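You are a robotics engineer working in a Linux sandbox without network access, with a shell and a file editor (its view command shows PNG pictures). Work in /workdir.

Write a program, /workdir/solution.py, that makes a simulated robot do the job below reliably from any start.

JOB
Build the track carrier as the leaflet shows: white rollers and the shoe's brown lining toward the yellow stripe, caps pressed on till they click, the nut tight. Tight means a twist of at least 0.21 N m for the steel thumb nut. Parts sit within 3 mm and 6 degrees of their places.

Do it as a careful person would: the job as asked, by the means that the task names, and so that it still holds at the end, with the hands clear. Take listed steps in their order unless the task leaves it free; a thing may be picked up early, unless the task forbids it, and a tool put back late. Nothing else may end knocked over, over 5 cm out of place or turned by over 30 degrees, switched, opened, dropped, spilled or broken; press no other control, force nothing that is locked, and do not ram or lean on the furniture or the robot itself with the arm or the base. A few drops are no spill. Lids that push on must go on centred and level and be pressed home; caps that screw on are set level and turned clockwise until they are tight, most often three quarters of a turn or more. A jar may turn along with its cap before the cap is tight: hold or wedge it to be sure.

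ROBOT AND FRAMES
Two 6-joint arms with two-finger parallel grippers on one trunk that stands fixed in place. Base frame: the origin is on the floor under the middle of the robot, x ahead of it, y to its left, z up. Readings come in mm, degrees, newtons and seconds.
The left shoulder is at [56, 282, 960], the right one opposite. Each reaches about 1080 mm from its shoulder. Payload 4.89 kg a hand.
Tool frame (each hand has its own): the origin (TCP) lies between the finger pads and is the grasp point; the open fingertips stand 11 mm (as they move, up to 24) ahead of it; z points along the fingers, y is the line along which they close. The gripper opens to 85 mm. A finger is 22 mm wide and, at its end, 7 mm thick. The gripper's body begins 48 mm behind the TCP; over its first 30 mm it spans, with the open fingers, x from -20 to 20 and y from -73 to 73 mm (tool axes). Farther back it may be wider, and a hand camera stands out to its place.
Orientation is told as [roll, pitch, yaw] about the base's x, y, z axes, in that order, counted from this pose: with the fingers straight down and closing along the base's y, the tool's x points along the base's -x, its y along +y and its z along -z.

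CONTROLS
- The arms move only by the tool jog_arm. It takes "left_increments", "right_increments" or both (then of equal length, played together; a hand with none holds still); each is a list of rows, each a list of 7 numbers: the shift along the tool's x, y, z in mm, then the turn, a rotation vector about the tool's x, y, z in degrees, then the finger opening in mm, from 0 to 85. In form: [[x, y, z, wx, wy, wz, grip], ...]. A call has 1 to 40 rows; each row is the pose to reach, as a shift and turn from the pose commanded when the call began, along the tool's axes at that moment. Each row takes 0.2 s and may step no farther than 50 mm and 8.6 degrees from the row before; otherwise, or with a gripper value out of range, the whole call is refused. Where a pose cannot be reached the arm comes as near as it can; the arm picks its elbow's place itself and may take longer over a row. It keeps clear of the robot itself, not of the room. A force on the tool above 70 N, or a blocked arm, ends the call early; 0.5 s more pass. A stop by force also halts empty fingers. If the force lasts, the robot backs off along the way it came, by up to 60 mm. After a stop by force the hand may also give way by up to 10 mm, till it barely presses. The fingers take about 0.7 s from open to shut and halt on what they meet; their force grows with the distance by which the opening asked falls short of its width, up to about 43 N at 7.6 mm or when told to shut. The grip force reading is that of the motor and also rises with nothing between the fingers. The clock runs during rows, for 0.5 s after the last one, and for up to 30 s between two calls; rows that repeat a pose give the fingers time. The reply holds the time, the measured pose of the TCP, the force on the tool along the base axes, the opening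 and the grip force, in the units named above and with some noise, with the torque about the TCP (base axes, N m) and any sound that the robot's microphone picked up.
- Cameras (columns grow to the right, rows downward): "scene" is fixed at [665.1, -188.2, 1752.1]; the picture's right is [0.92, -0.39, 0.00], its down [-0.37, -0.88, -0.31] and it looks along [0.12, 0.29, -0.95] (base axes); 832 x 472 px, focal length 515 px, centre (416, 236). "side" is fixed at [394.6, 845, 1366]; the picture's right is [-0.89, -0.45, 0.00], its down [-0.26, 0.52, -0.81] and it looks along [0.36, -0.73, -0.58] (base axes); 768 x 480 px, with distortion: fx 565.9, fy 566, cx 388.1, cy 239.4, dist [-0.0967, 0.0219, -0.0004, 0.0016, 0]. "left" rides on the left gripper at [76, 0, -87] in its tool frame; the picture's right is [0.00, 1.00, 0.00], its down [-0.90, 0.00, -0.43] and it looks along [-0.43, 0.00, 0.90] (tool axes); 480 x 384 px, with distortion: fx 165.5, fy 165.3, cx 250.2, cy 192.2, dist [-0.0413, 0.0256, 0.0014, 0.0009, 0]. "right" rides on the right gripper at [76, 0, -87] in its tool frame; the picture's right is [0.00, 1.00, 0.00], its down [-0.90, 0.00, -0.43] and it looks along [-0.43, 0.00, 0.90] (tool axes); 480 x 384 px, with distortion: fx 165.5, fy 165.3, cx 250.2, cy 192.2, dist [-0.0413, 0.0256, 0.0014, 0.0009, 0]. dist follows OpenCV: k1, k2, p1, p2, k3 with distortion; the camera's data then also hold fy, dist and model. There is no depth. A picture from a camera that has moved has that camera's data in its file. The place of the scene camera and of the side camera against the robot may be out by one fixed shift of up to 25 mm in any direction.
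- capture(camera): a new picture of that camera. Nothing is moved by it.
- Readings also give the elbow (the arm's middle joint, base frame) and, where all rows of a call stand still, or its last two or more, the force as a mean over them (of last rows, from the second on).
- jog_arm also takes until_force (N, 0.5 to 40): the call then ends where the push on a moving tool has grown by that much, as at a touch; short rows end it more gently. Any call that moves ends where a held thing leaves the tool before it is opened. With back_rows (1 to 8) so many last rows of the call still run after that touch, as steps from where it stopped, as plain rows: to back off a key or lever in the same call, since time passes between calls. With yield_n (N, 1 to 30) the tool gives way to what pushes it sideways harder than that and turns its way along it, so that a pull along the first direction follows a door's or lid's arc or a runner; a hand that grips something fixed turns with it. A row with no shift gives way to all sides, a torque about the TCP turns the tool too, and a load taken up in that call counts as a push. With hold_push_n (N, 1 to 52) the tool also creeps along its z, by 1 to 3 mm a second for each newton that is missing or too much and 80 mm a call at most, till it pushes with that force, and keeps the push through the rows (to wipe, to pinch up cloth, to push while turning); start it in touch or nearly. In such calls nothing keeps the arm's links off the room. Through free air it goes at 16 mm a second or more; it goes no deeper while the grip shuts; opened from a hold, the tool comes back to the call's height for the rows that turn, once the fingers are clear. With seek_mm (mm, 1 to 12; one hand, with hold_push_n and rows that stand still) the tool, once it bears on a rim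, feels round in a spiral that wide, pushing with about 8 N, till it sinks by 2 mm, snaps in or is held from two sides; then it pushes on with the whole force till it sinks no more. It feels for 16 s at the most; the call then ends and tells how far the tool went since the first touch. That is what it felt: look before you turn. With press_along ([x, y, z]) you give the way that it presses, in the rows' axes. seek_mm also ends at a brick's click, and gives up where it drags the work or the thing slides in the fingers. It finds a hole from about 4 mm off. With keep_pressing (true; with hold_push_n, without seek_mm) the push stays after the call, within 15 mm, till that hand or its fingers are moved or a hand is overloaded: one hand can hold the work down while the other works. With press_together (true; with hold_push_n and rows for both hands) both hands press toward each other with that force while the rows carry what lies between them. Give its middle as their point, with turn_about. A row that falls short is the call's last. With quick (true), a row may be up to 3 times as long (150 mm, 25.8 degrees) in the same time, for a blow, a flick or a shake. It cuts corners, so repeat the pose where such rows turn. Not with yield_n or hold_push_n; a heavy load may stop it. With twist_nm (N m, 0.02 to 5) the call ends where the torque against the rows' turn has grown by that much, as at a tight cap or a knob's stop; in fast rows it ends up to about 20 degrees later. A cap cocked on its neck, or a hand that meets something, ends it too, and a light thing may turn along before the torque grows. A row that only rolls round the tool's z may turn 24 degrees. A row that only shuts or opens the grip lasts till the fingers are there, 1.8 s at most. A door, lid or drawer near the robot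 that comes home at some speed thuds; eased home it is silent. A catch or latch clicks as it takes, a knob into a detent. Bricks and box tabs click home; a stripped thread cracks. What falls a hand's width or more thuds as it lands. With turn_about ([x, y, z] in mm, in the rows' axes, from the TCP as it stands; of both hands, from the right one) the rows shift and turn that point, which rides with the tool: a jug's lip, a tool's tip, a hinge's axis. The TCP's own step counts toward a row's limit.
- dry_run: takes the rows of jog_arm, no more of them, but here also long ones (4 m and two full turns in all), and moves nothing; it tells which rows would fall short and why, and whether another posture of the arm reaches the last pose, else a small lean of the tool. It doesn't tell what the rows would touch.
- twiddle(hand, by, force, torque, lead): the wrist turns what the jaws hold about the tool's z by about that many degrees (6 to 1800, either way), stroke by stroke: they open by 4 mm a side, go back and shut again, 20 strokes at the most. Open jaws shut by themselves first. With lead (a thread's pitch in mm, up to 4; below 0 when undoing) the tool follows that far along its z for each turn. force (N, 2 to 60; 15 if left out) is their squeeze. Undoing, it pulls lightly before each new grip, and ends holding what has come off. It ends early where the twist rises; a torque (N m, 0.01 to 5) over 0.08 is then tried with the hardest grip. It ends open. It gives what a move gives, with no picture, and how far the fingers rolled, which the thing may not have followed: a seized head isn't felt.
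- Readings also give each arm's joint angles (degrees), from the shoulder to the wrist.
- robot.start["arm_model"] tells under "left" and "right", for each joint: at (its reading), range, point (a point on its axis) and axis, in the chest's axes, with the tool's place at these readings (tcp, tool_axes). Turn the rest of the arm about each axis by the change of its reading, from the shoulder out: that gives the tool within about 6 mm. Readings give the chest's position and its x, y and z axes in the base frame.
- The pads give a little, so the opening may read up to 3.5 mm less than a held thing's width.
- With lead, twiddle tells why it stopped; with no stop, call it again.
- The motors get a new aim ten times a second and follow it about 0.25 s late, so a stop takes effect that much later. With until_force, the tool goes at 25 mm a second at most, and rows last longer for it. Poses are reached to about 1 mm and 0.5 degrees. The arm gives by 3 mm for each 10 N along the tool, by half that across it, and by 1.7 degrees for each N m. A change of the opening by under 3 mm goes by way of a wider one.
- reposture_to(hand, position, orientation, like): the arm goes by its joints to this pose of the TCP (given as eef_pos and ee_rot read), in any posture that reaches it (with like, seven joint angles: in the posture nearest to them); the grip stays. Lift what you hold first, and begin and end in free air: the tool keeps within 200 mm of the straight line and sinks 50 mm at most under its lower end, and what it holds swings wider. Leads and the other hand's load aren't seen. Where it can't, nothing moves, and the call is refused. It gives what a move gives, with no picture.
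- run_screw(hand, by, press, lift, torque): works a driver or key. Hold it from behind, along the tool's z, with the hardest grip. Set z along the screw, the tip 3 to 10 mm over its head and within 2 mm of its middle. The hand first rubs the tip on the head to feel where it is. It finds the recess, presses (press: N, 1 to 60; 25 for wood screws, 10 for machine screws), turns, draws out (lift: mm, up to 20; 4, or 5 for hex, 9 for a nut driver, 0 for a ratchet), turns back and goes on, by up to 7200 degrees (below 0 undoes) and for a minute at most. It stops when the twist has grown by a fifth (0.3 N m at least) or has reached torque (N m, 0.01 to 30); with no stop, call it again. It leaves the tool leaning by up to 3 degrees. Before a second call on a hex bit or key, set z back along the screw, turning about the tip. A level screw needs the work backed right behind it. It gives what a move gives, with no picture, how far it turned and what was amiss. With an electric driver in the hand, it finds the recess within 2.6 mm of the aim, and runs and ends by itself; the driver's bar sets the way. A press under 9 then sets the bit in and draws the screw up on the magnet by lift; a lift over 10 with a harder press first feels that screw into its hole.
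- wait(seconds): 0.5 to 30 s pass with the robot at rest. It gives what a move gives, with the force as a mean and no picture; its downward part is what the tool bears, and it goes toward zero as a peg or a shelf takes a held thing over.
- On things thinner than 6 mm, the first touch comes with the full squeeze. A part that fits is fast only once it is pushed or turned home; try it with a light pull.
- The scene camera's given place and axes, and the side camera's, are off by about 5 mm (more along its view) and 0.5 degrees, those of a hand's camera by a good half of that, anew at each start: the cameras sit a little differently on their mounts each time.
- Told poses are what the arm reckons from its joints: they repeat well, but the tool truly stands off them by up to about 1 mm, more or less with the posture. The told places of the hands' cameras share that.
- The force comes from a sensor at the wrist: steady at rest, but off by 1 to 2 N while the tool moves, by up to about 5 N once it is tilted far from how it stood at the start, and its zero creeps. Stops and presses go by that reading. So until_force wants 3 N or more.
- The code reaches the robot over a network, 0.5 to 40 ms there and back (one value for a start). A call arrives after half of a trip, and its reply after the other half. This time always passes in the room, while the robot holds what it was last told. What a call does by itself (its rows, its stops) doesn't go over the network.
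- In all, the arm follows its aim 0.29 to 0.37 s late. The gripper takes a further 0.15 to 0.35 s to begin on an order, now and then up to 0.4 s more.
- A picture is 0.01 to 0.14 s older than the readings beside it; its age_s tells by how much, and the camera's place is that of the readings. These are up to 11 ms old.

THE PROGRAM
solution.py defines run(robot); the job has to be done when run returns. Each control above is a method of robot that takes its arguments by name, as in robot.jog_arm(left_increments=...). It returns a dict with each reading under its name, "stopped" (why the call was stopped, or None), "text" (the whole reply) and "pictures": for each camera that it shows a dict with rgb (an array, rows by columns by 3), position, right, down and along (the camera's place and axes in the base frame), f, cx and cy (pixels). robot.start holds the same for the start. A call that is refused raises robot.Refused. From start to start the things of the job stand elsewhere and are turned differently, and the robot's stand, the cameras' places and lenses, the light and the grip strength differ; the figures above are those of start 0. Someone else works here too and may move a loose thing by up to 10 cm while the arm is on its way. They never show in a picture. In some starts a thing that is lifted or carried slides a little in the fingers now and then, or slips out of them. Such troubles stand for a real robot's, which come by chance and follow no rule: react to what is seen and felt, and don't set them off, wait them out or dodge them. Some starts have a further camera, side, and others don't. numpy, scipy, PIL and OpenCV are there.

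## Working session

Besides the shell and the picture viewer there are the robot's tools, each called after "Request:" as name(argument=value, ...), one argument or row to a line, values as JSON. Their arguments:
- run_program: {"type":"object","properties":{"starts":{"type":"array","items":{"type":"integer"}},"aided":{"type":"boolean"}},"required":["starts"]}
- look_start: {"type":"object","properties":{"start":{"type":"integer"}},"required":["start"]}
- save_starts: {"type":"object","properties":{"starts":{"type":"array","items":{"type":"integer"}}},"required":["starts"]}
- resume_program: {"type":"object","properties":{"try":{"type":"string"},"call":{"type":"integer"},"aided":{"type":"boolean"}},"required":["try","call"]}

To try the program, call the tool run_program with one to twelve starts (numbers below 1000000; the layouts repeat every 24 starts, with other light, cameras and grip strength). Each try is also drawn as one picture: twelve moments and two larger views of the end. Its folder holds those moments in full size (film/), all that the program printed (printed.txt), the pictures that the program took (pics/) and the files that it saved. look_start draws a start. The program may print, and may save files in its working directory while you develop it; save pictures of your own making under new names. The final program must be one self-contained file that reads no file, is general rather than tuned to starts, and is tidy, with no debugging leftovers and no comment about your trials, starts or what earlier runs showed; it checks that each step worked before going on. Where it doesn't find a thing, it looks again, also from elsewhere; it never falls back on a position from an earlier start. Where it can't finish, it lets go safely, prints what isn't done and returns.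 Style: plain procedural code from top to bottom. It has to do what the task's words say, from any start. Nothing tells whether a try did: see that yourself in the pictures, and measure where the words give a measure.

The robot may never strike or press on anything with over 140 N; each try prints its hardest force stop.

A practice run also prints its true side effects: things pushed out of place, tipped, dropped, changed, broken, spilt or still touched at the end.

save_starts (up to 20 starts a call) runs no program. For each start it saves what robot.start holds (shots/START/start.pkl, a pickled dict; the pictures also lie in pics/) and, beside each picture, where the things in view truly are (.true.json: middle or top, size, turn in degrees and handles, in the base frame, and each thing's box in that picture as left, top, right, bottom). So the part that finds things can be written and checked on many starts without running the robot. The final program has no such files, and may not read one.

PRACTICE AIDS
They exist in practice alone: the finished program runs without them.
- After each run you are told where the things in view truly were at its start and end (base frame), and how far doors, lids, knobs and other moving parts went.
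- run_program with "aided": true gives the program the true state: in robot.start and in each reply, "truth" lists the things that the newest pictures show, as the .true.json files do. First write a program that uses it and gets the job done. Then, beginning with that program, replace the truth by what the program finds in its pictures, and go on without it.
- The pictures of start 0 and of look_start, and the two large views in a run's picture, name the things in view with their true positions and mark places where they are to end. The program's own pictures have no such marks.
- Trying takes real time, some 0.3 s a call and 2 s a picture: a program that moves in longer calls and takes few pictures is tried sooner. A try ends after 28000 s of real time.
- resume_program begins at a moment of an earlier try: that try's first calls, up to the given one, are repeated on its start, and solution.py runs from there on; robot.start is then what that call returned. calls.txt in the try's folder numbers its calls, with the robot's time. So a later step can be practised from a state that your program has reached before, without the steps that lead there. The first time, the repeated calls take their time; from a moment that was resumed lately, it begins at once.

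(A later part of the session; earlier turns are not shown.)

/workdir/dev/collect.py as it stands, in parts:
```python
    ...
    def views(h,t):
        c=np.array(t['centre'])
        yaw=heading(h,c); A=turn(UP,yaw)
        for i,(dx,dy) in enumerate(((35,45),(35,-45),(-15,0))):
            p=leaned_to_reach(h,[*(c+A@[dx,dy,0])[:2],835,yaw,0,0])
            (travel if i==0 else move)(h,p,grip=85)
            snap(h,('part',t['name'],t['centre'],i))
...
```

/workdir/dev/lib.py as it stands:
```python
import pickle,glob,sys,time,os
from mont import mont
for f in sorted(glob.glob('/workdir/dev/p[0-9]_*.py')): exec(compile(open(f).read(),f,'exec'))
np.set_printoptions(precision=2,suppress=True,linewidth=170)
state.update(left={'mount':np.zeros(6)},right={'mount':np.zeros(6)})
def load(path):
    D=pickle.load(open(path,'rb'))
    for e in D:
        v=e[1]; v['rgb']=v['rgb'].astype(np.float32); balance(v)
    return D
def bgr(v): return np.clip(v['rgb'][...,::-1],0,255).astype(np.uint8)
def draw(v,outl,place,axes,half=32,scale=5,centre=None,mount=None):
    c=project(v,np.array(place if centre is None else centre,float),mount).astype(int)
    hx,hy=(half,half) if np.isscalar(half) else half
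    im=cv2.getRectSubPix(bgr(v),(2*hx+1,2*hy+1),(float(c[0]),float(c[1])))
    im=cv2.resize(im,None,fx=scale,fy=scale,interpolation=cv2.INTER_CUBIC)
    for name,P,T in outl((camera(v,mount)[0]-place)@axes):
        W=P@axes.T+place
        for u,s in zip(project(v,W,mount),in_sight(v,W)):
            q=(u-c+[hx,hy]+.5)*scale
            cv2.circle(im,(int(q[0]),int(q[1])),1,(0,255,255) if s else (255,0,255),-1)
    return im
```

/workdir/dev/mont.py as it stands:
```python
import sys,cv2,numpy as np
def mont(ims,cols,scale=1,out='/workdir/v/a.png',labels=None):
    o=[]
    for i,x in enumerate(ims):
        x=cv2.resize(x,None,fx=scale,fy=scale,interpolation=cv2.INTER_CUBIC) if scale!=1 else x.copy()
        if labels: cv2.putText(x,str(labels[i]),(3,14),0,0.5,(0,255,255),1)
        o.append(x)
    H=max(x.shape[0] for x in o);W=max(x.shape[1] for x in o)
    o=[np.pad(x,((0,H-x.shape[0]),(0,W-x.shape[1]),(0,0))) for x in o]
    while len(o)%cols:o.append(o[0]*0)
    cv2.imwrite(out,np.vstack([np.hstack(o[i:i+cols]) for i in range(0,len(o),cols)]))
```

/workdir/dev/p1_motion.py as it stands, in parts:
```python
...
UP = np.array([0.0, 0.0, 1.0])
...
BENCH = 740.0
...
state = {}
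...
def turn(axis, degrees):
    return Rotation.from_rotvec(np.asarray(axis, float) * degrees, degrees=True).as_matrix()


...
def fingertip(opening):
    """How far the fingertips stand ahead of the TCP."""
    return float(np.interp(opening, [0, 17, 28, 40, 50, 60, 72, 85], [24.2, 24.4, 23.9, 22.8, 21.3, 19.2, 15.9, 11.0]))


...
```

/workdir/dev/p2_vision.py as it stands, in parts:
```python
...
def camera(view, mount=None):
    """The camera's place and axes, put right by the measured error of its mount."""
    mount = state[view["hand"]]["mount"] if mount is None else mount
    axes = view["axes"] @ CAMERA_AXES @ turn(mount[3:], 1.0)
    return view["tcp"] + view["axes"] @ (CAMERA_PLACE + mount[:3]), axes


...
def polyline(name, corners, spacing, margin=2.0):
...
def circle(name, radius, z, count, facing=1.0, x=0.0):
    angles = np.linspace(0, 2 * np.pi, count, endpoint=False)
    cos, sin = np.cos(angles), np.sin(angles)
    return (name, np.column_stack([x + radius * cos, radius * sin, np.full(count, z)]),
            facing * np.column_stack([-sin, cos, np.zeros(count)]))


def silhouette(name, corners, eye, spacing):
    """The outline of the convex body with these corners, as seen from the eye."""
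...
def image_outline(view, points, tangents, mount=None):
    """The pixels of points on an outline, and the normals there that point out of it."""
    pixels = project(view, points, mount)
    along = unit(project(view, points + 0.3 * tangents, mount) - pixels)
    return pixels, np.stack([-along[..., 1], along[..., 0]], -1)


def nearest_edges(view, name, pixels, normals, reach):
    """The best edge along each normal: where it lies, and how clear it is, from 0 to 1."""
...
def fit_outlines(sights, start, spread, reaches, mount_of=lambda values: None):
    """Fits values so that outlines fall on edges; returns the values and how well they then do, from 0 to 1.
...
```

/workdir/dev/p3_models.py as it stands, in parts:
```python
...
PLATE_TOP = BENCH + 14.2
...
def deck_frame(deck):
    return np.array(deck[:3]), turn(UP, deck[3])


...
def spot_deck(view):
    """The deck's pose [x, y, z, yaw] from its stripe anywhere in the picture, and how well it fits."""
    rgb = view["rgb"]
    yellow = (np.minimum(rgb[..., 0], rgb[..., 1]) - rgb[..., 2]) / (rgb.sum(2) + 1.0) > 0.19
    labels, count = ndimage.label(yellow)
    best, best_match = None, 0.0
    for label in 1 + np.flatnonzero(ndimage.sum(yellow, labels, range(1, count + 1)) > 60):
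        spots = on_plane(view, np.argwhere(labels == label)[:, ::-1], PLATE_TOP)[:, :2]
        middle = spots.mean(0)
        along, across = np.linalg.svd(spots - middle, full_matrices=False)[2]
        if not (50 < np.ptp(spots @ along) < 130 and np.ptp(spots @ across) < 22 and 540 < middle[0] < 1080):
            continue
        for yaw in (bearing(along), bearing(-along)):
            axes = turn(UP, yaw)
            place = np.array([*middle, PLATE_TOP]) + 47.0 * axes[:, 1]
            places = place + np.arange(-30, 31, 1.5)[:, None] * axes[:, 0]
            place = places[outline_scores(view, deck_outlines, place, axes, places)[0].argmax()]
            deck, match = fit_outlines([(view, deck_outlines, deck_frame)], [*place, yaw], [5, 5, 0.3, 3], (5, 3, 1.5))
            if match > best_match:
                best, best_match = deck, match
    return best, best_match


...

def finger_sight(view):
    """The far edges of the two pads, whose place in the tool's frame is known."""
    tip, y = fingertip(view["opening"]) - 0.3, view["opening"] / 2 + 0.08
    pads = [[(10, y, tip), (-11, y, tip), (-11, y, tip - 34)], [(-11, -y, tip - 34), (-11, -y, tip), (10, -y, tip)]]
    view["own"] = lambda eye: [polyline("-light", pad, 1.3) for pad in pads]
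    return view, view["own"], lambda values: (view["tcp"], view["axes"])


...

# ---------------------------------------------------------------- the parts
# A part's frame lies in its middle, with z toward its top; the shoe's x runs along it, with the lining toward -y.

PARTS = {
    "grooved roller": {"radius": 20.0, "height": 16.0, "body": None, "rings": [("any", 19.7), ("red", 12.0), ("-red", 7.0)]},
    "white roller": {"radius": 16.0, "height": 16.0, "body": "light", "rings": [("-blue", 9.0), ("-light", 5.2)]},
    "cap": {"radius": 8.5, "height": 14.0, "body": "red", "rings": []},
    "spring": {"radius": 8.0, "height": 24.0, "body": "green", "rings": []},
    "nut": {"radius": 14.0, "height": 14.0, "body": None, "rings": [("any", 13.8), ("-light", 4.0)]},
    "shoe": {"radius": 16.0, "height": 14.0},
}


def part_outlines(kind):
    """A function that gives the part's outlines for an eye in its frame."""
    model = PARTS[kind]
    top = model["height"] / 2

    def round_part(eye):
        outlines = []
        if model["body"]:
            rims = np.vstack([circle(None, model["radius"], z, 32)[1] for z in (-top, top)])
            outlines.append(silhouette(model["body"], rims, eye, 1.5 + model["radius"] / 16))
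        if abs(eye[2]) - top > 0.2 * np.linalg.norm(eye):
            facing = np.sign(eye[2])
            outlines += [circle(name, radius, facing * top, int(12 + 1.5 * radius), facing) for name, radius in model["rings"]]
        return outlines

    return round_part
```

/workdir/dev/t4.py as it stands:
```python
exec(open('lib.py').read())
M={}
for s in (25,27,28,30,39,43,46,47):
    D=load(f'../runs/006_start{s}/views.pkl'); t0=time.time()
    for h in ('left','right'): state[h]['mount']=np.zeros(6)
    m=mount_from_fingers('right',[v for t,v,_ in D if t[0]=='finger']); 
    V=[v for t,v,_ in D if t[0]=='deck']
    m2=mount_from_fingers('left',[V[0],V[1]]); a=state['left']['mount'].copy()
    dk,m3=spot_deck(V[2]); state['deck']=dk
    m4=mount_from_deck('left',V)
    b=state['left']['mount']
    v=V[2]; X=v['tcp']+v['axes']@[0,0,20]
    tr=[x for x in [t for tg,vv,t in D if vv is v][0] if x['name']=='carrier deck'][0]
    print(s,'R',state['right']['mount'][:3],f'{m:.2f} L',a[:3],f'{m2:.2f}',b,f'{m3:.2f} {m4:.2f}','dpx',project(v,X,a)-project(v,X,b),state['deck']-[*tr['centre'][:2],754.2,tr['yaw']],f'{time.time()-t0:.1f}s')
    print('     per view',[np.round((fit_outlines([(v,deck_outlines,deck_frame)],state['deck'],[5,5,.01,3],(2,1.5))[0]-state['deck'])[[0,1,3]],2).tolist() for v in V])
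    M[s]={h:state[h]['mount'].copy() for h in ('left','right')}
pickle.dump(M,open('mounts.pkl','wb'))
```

```bash
cd /workdir/dev; python3 - <<'E'
s=open('p3_models.py').read()
a=s.index('def finger_sight'); b=s.index('# ---------------------------------------------------------------- the parts')
s=s[:a]+'''def finger_sight(view, ahead=lambda values: 0.0):
    """The far edges of the two pads, whose place in the tool's frame is known."""
    tip, y = fingertip(view["opening"]) - 1.2, view["opening"] / 2 + 0.08
    pads = [[(10, y, tip), (-11, y, tip), (-11, y, tip - 34)], [(-11, -y, tip - 34), (-11, -y, tip), (10, -y, tip)]]
    view["own"] = lambda eye: [polyline("-light", pad, 1.3) for pad in pads]
    return view, view["own"], lambda values: (view["tcp"] + ahead(values) * view["axes"][:, 2], view["axes"])


def mount_from_fingers(hand, views):
    """Measures how the camera sits on its mount from the pads, seen at different openings."""
    sights = [finger_sight(view) for view in views]
    fits = [fit_outlines(sights, [x, y, 0, 0, 0, 0], [8, 8, 8, 0.02, 0.02, 0.02], (6, 3, 1.5), lambda values: values)
            for x in (-6, 0, 6) for y in (-4, 0, 4)]
    state[hand]["mount"], match = max(fits, key=lambda fit: fit[1])
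    return match


def mount_from_deck(hand, views):
    """Refines the mount together with the deck's pose from views all round it. Returns how well they agree."""
    sights = [(view, deck_outlines, lambda values: deck_frame(values[6:10])) for view in views]
    sights += [finger_sight(view, lambda values: values[10]) for view in views]
    values, match = fit_outlines(sights, [*state[hand]["mount"], *state["deck"], 0.0],
                                 [3, 3, 3, 0.5, 0.5, 0.5, 5, 5, 0.01, 2, 2], (4, 2, 1.5), lambda values: values[:6])
    if match > 0.5:
        state[hand]["mount"], state["deck"] = values[:6], values[6:10]
    state['dbg']=values
    return match


'''+s[b:]
s=s.replace("[*place, yaw], [5, 5, 0.3, 3]","[*place, yaw], [5, 5, 0.01, 3]")
a=s.index('PARTS = {')
s=s[:a]+'''PARTS = {
    "grooved roller": {"radius": 20.0, "height": 16.0, "body": None, "rings": [("any", 19.7), ("red", 12.0), ("-red", 7.0)]},
    "white roller": {"radius": 16.0, "height": 16.0, "body": "light", "rings": [("-blue", 9.0), ("-light", 5.2)]},
    "cap": {"radius": 8.5, "height": 14.0, "body": "red", "rings": []},
    "spring": {"radius": 8.0, "height": 24.0, "body": "green", "rings": []},
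    "nut": {"radius": 14.0, "height": 14.0, "body": None, "rings": [("any", 13.8), ("-light", 4.0)]},
    "shoe": {"radius": 16.0, "height": 14.0},
}
SUPPORTS = (BENCH, BENCH + 8.0, PLATE_TOP)


def part_outlines(kind):
    """A function that gives the part's outlines for an eye in its frame."""
    model = PARTS[kind]
    top = model["height"] / 2

    def round_part(eye):
        outlines = []
        if model["body"]:
            rims = np.vstack([circle(None, model["radius"], z, 32)[1] for z in (-top, top)])
            outlines.append(silhouette(model["body"], rims, eye, 1.5 + model["radius"] / 16))
        if abs(eye[2]) - top > 0.2 * np.linalg.norm(eye):
            facing = np.sign(eye[2])
            outlines += [circle(name, radius, facing * top, int(12 + 1.5 * radius), facing) for name, radius in model["rings"]]
        return outlines

    return round_part
'''
open('p3_models.py','w').write(s)
E
sed -i "s/f'{time.time()-t0:.1f}s')/state['dbg'][10].round(2))/; /per view/d" t4.py; python3 t4.py
cat > t5.py <<'E'
exec(open('lib.py').read())
M=pickle.load(open('mounts.pkl','rb'))
KN={'grooved steel roller':'grooved roller','white roller':'white roller','red axle cap':'cap','green spring':'spring','steel thumb nut':'nut','belt shoe':'shoe'}
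def groups(s,run='006'):
    D=load(f'../runs/{run}_start{s}/views.pkl')
    for h in M[s]: state[h]['mount']=M[s][h]
    G={}
    for t,v,tr in D:
        if t[0]=='part':
            m=[x for x in tr if x['name']==t[1] and x['centre']==t[2]]
            if m: G.setdefault((t[1],tuple(t[2])),[m[0]]).append(v)
    return [(KN[k[0]],g[0],g[1:]) for k,g in G.items() if len(g)==4]
if __name__=='__main__':
  R={};o={}
  for s in M:
    for kind,tr,V in groups(s):
        if kind=='shoe':
            A=turn(UP,tr['yaw'])
            box=np.array(list(itertools.product((-52,52),(-16,16),(-7,7))),float)
            if s in (25,30): o['shoe',s]=[draw(v,lambda e:[(0,box,0)],np.array(tr['centre']),A,half=(75,60),scale=4) for v in V]
            continue
        if tr['tilt']>0: continue
        f=part_outlines(kind); fr=lambda x:(x[:3],np.eye(3))
        x,m=fit_outlines([(v,f,fr) for v in V],tr['centre'],[5,5,5],(4,2,1.5))
        row=[*(x-tr['centre']),m]
        offs={}
        for v in V:
            for i,(n,P,T) in enumerate(f(camera(v)[0]-x)):
                px,nr=image_outline(v,P+x,T); e,cl=nearest_edges(v,n,px,nr,2.5); d=((e-px)*nr).sum(1)*np.linalg.norm(camera(v)[0]-x)/165
                offs.setdefault(i,[]).append([np.median(d[cl>.2]) if (cl>.2).any() else np.nan,cl.mean()])
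        R.setdefault(kind,[]).append(row+list(np.ravel([np.nanmean(offs[i],0) for i in offs])))
  for k in R: print(k,len(R[k]),'\n',np.nanmean(R[k],0),'\n',np.nanstd(R[k],0),'\n',np.nanmin(R[k],0))
  mont(sum(o.values(),[]),3)
E
python3 t5.py
```

```text
25 R [-3.74 -0.17 -1.08] 0.78 L [-1.57  0.87 -2.23] 0.91 [-0.76  0.7  -1.13 -0.49  0.06 -0.07] 0.74 0.79 dpx [-0.02 -0.22] [ 0.82 -1.78 -0.    0.16] 0.74
27 R [-3.48  0.23  4.34] 0.85 L [-0.46 -0.87 -0.76] 0.85 [-0.46 -0.87 -0.64 -0.06 -0.09 -0.23] 0.78 0.75 dpx [-0.13  0.09] [ 1.65 -0.95 -0.   -0.31] -0.1
28 R [0.07 1.39 3.67] 0.94 L [ 3.18  5.32 -5.95] 0.75 [ 2.98  5.29 -6.59  0.12  0.02  0.02] 0.75 0.70 dpx [-0.01  0.29] [ 0.35 -0.41 -0.   -0.  ] -0.4
30 R [ 3.56  1.74 -6.64] 0.86 L [ 1.95  1.18 -3.79] 0.85 [ 1.77  0.39 -3.97  0.07  0.36 -0.  ] 0.81 0.78 dpx [0.05 0.1 ] [-0.36 -0.86 -0.01  0.12] -0.09
39 R [ 1.01  0.01 -4.79] 0.87 L [ 0.65  0.96 -0.31] 0.83 [ 1.01  1.47 -0.44 -0.35 -0.11  0.33] 0.66 0.72 dpx [0.15 0.73] [-0.01  0.11 -0.01 -0.09] -0.6
43 R [-0.8   0.64  0.66] 0.93 L [-4.2  -0.79  3.51] 0.94 [-3.9  -1.34  2.69 -0.19  0.13 -0.35] 0.72 0.77 dpx [-0.17  0.84] [-2.22 -0.03 -0.    0.57] -0.88
46 R [ 3.41 -0.37 -1.21] 0.94 L [-1.18 -0.13  2.46] 0.69 [-0.92 -0.7   2.43 -0.03  0.21 -0.09] 0.75 0.68 dpx [-0.08 -0.18] [-0.49  1.65 -0.    0.31] 0.06
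47 R [-3.87 -0.75  3.17] 0.88 L [-1.91  0.81 -0.16] 0.88 [-2.14  0.69 -0.92  0.14  0.05  0.47] 0.74 0.79 dpx [0.  0.4] [ 0.65 -0.08 -0.   -0.23] -0.56
cap 28 
 [ 0.02 -0.53 -3.49  0.5  -0.58  0.87] 
 [0.84 0.6  0.84 0.05 0.13 0.04] 
 [-1.63 -1.43 -4.94  0.36 -0.95  0.76]
grooved roller 14 
 [-0.25 -0.02 -0.08  0.72  0.1   0.82  0.08  0.83  0.03  0.83] 
 [0.68 0.79 0.26 0.05 0.06 0.06 0.08 0.04 0.18 0.05] 
 [-1.11 -1.08 -0.48  0.63 -0.    0.7  -0.03  0.74 -0.24  0.72]
white roller 15 
 [-0.03 -0.08 -0.57  0.7  -0.28  0.89 -0.12  0.98 -0.85  0.95] 
 [0.63 0.8  0.38 0.08 0.04 0.07 0.06 0.02 0.23 0.03] 
 [-0.79 -1.08 -1.11  0.58 -0.34  0.74 -0.24  0.94 -1.25  0.87]
spring 14 
 [-0.08 -0.2  -1.69  0.48 -0.54  0.83] 
 [0.79 0.62 0.69 0.04 0.1  0.06] 
 [-1.31 -0.84 -2.8   0.38 -0.72  0.68]
nut 6 
 [-0.11 -0.54  0.19  0.76 -0.15  0.83 -0.04  0.94] 
 [0.64 0.65 0.55 0.08 0.05 0.06 0.12 0.05] 
 [-0.77 -1.37 -0.88  0.62 -0.24  0.74 -0.23  0.84]
```

View /workdir/v/a.png

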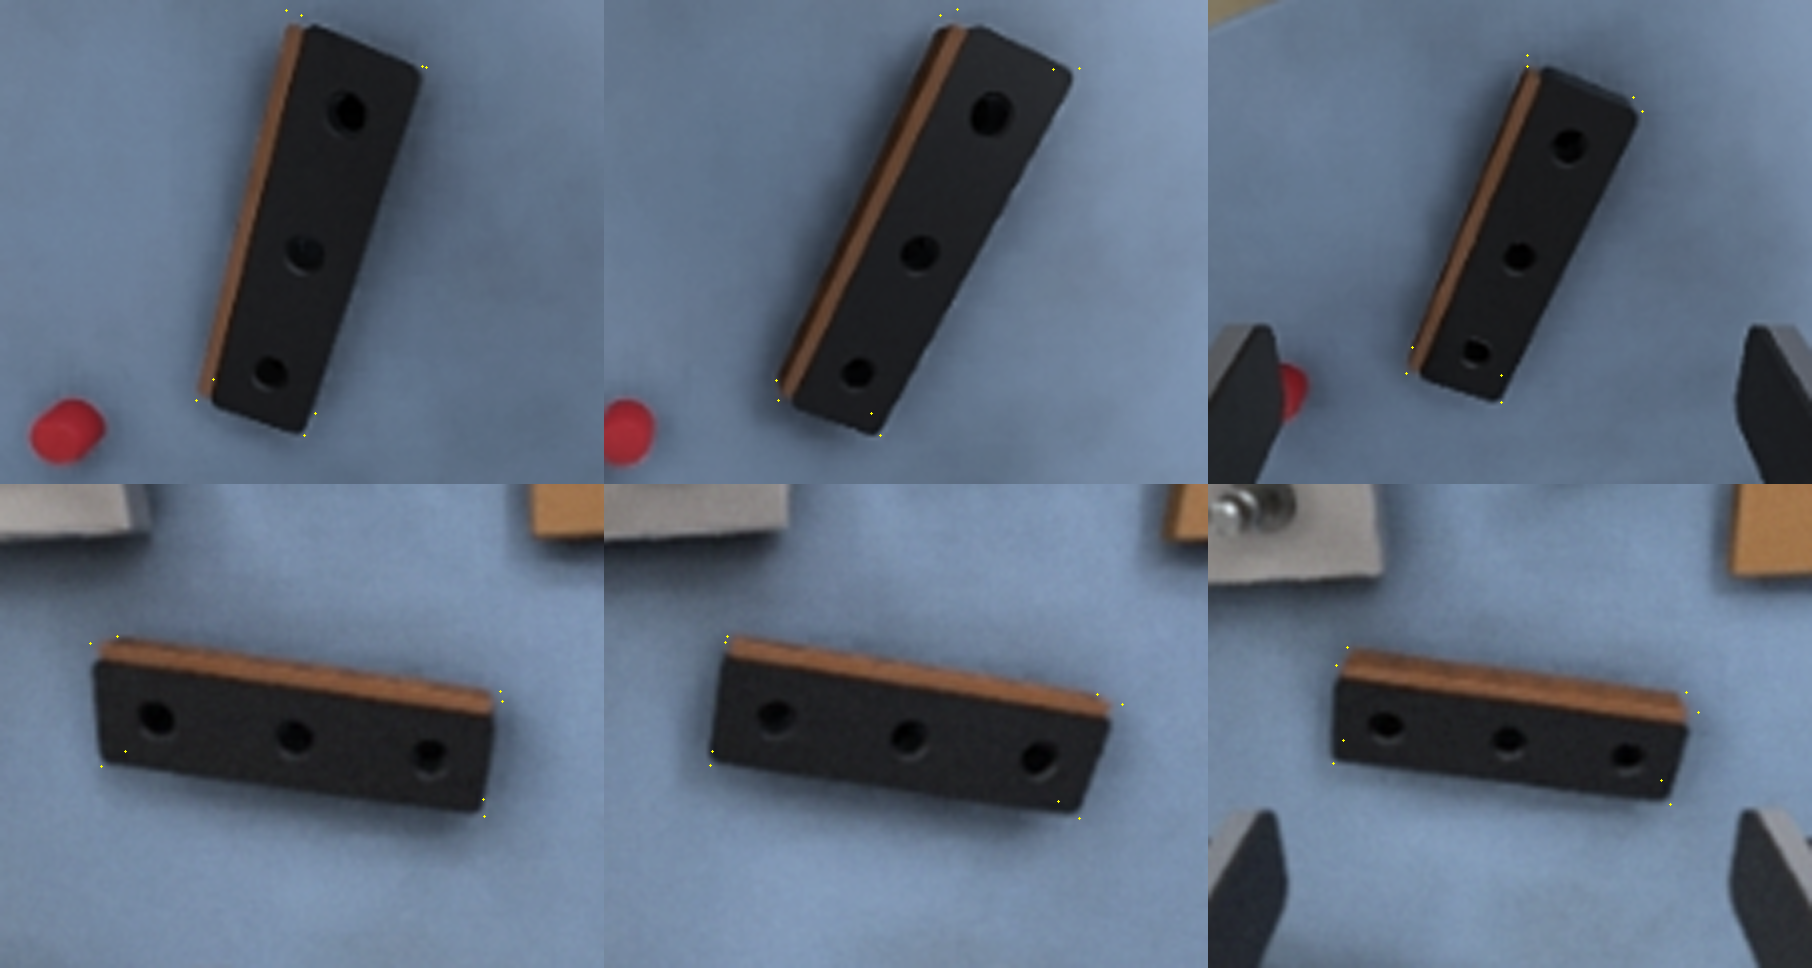

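```bash
cd /workdir; ls; ls dev; cat dev/p1_motion.py
```

```text
dev
pics
runs
shots
solution.py
start0
v
ba.pkl
base0.py
collect.py
fit0.py
geo.py
lib.py
mont.py
mounts.pkl
p1_motion.py
p2_vision.py
p3_models.py
t1.py
t2.py
t3.py
t4.py
t5.py
"""Builds the track carrier: rollers, caps, springs, shoe and thumb nut, in the leaflet's order.

Lengths are in mm and angles in degrees, in the base frame unless said otherwise.
A hand's pose is [x, y, z, yaw, lean, roll]; a lean above zero lowers the camera's side.
"""
import itertools

import cv2
import numpy as np
from scipy import ndimage
from scipy.optimize import least_squares
from scipy.spatial.transform import Rotation

UP = np.array([0.0, 0.0, 1.0])
FINGERS_DOWN = np.diag([-1.0, 1.0, -1.0])
SHOULDER = {"left": np.array([60.0, 420.0, 960.0]), "right": np.array([60.0, -420.0, 960.0])}
WRIST_OFFSET = {"left": 134.0, "right": -134.0}
PARKED = {"left": (640.0, 450.0, 990.0, 0.0, 0.0, 0.0), "right": (620.0, -520.0, 990.0, 0.0, 0.0, 0.0)}
CAMERA_AXES = Rotation.from_euler("zy", [90.0, -25.55], degrees=True).as_matrix()
CAMERA_PLACE = np.array([76.0, 0.0, -86.5])
BENCH = 740.0
TRAVEL = 870.0
OPEN = 85.0

state = {}


# ---------------------------------------------------------------- geometry

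def unit(v):
    return v / np.maximum(np.linalg.norm(v, axis=-1, keepdims=True), 1e-9)


def turn(axis, degrees):
    return Rotation.from_rotvec(np.asarray(axis, float) * degrees, degrees=True).as_matrix()


def wrap(degrees):
    return (degrees + 180.0) % 360.0 - 180.0


def bearing(v):
    return float(np.degrees(np.arctan2(v[1], v[0])))


def tool_axes(yaw, lean=0.0, roll=0.0):
    return Rotation.from_euler("xyz", [roll, -lean, yaw], degrees=True).as_matrix() @ FINGERS_DOWN


def fingertip(opening):
    """How far the fingertips stand ahead of the TCP."""
    return float(np.interp(opening, [0, 17, 28, 40, 50, 60, 72, 85], [24.2, 24.4, 23.9, 22.8, 21.3, 19.2, 15.9, 11.0]))


def heading(hand, point):
    """The way the arm points when its wrist is over this point."""
    d = np.asarray(point[:2], float) - SHOULDER[hand][:2]
    return bearing(d) + float(np.degrees(np.arcsin(WRIST_OFFSET[hand] / max(np.linalg.norm(d), 200.0))))


def reachable(hand, pose, stretch=798.0):
    """Whether the arm takes this pose clear of its joints' ends, with its wrist well above the bench."""
    axes = tool_axes(*pose[3:])
    wrist = np.asarray(pose[:3]) - 242.0 * axes[:, 2]
    way = heading(hand, wrist)
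    across = np.array([-np.sin(np.radians(way)), np.cos(np.radians(way)), 0.0])
    link = unit(np.cross(axes[:, 2], across))
    forearm_end = wrist - 100.0 * link
    span = forearm_end - SHOULDER[hand]
    span -= across * (span @ across)
    last_joint = np.degrees(np.arctan2(np.cross(-axes[:, 0], link) @ axes[:, 2], -axes[:, 0] @ link))
    return bool(np.linalg.norm(span) < stretch and abs(axes[:, 2] @ across) < 0.87 and abs(last_joint) < 160.0
                and abs(pose[3] - way) < 170.0 and min(wrist[2], forearm_end[2]) > BENCH + 125.0)


def leaned_to_reach(hand, pose):
    """The same place, with the fingers leaning away from the robot no more than reaching it takes."""
    pose = np.array(pose, float)
    for _ in range(30):
        if reachable(hand, pose):
            break
        off = np.radians(heading(hand, pose) - pose[3])
        pose[4:] += 1.5 * np.array([np.cos(off), np.sin(off)])
    return pose


# ---------------------------------------------------------------- motion

def act(name, **arguments):
    reply = getattr(state["robot"], name)(**arguments)
    if "left_eef_pos" in reply:
        state["reply"] = reply
    return reply


def reading(hand, name):
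    return np.array(state["reply"][hand + "_" + name], float)


def measured(hand):
    roll, pitch, yaw = reading(hand, "ee_rot")
    known = state[hand].get("pose", np.zeros(6))[3]
    return np.array([*reading(hand, "eef_pos"), known + wrap(yaw - known), -pitch, roll])


def rows_to(hand, poses, grip):
    start = state[hand]["pose"]
    axes = tool_axes(*start[3:])
    return [[float(v) for v in (*(axes.T @ (pose[:3] - start[:3])),
                                *Rotation.from_matrix(axes.T @ tool_axes(*pose[3:])).as_rotvec(degrees=True), grip)]
            for pose in poses]


def move(hand, *goals, grip=None, step=40.0, hold=0, **options):
    """Moves through the goals in straight lines. Returns why it was stopped, or None."""
    arm = state[hand]
    if grip is not None:
        arm["grip"] = float(grip)
    poses, last = [], arm["pose"]
    for goal in goals or [last]:
        goal = np.array(goal, float)
        count = int(max(1, np.ceil(np.linalg.norm((goal - last)[:3]) / step), np.ceil(np.abs(goal - last)[3:].sum() / 8.3)))
        poses += [last + (goal - last) * (i + 1) / count for i in range(count)]
        last = goal
    poses += [last] * hold
    while poses:
        count = sum(1 for _ in itertools.takewhile(lambda p: np.abs(p - arm["pose"])[3:].sum() < 170.0, poses[:40]))
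        batch, poses = poses[:count], poses[count:]
        reply = act("jog_arm", **{hand + "_increments": rows_to(hand, batch, arm["grip"])}, **options)
        arm["pose"] = batch[-1]
        if reply["stopped"] or options.get("hold_push_n"):
            arm["pose"] = measured(hand)
            return reply["stopped"]
    return None


def shifted(pose, dx=0.0, dy=0.0, dz=0.0):
    return np.asarray(pose, float) + [dx, dy, dz, 0.0, 0.0, 0.0]


def at_height(pose, z):
    return shifted(pose, dz=z - pose[2])


def travel(hand, goal, grip=None, height=TRAVEL, **options):
    """Rises, goes over everything on the bench, and comes down to the goal."""
    start, goal = state[hand]["pose"], np.array(goal, float)
    way = [at_height(start, max(start[2], height)), at_height(goal, max(goal[2], height)), goal]
    return move(hand, *way, grip=grip, **options)


def park(hand):
    if np.abs(state[hand]["pose"] - PARKED[hand]).max() > 5.0:
        travel(hand, PARKED[hand], grip=OPEN)
```

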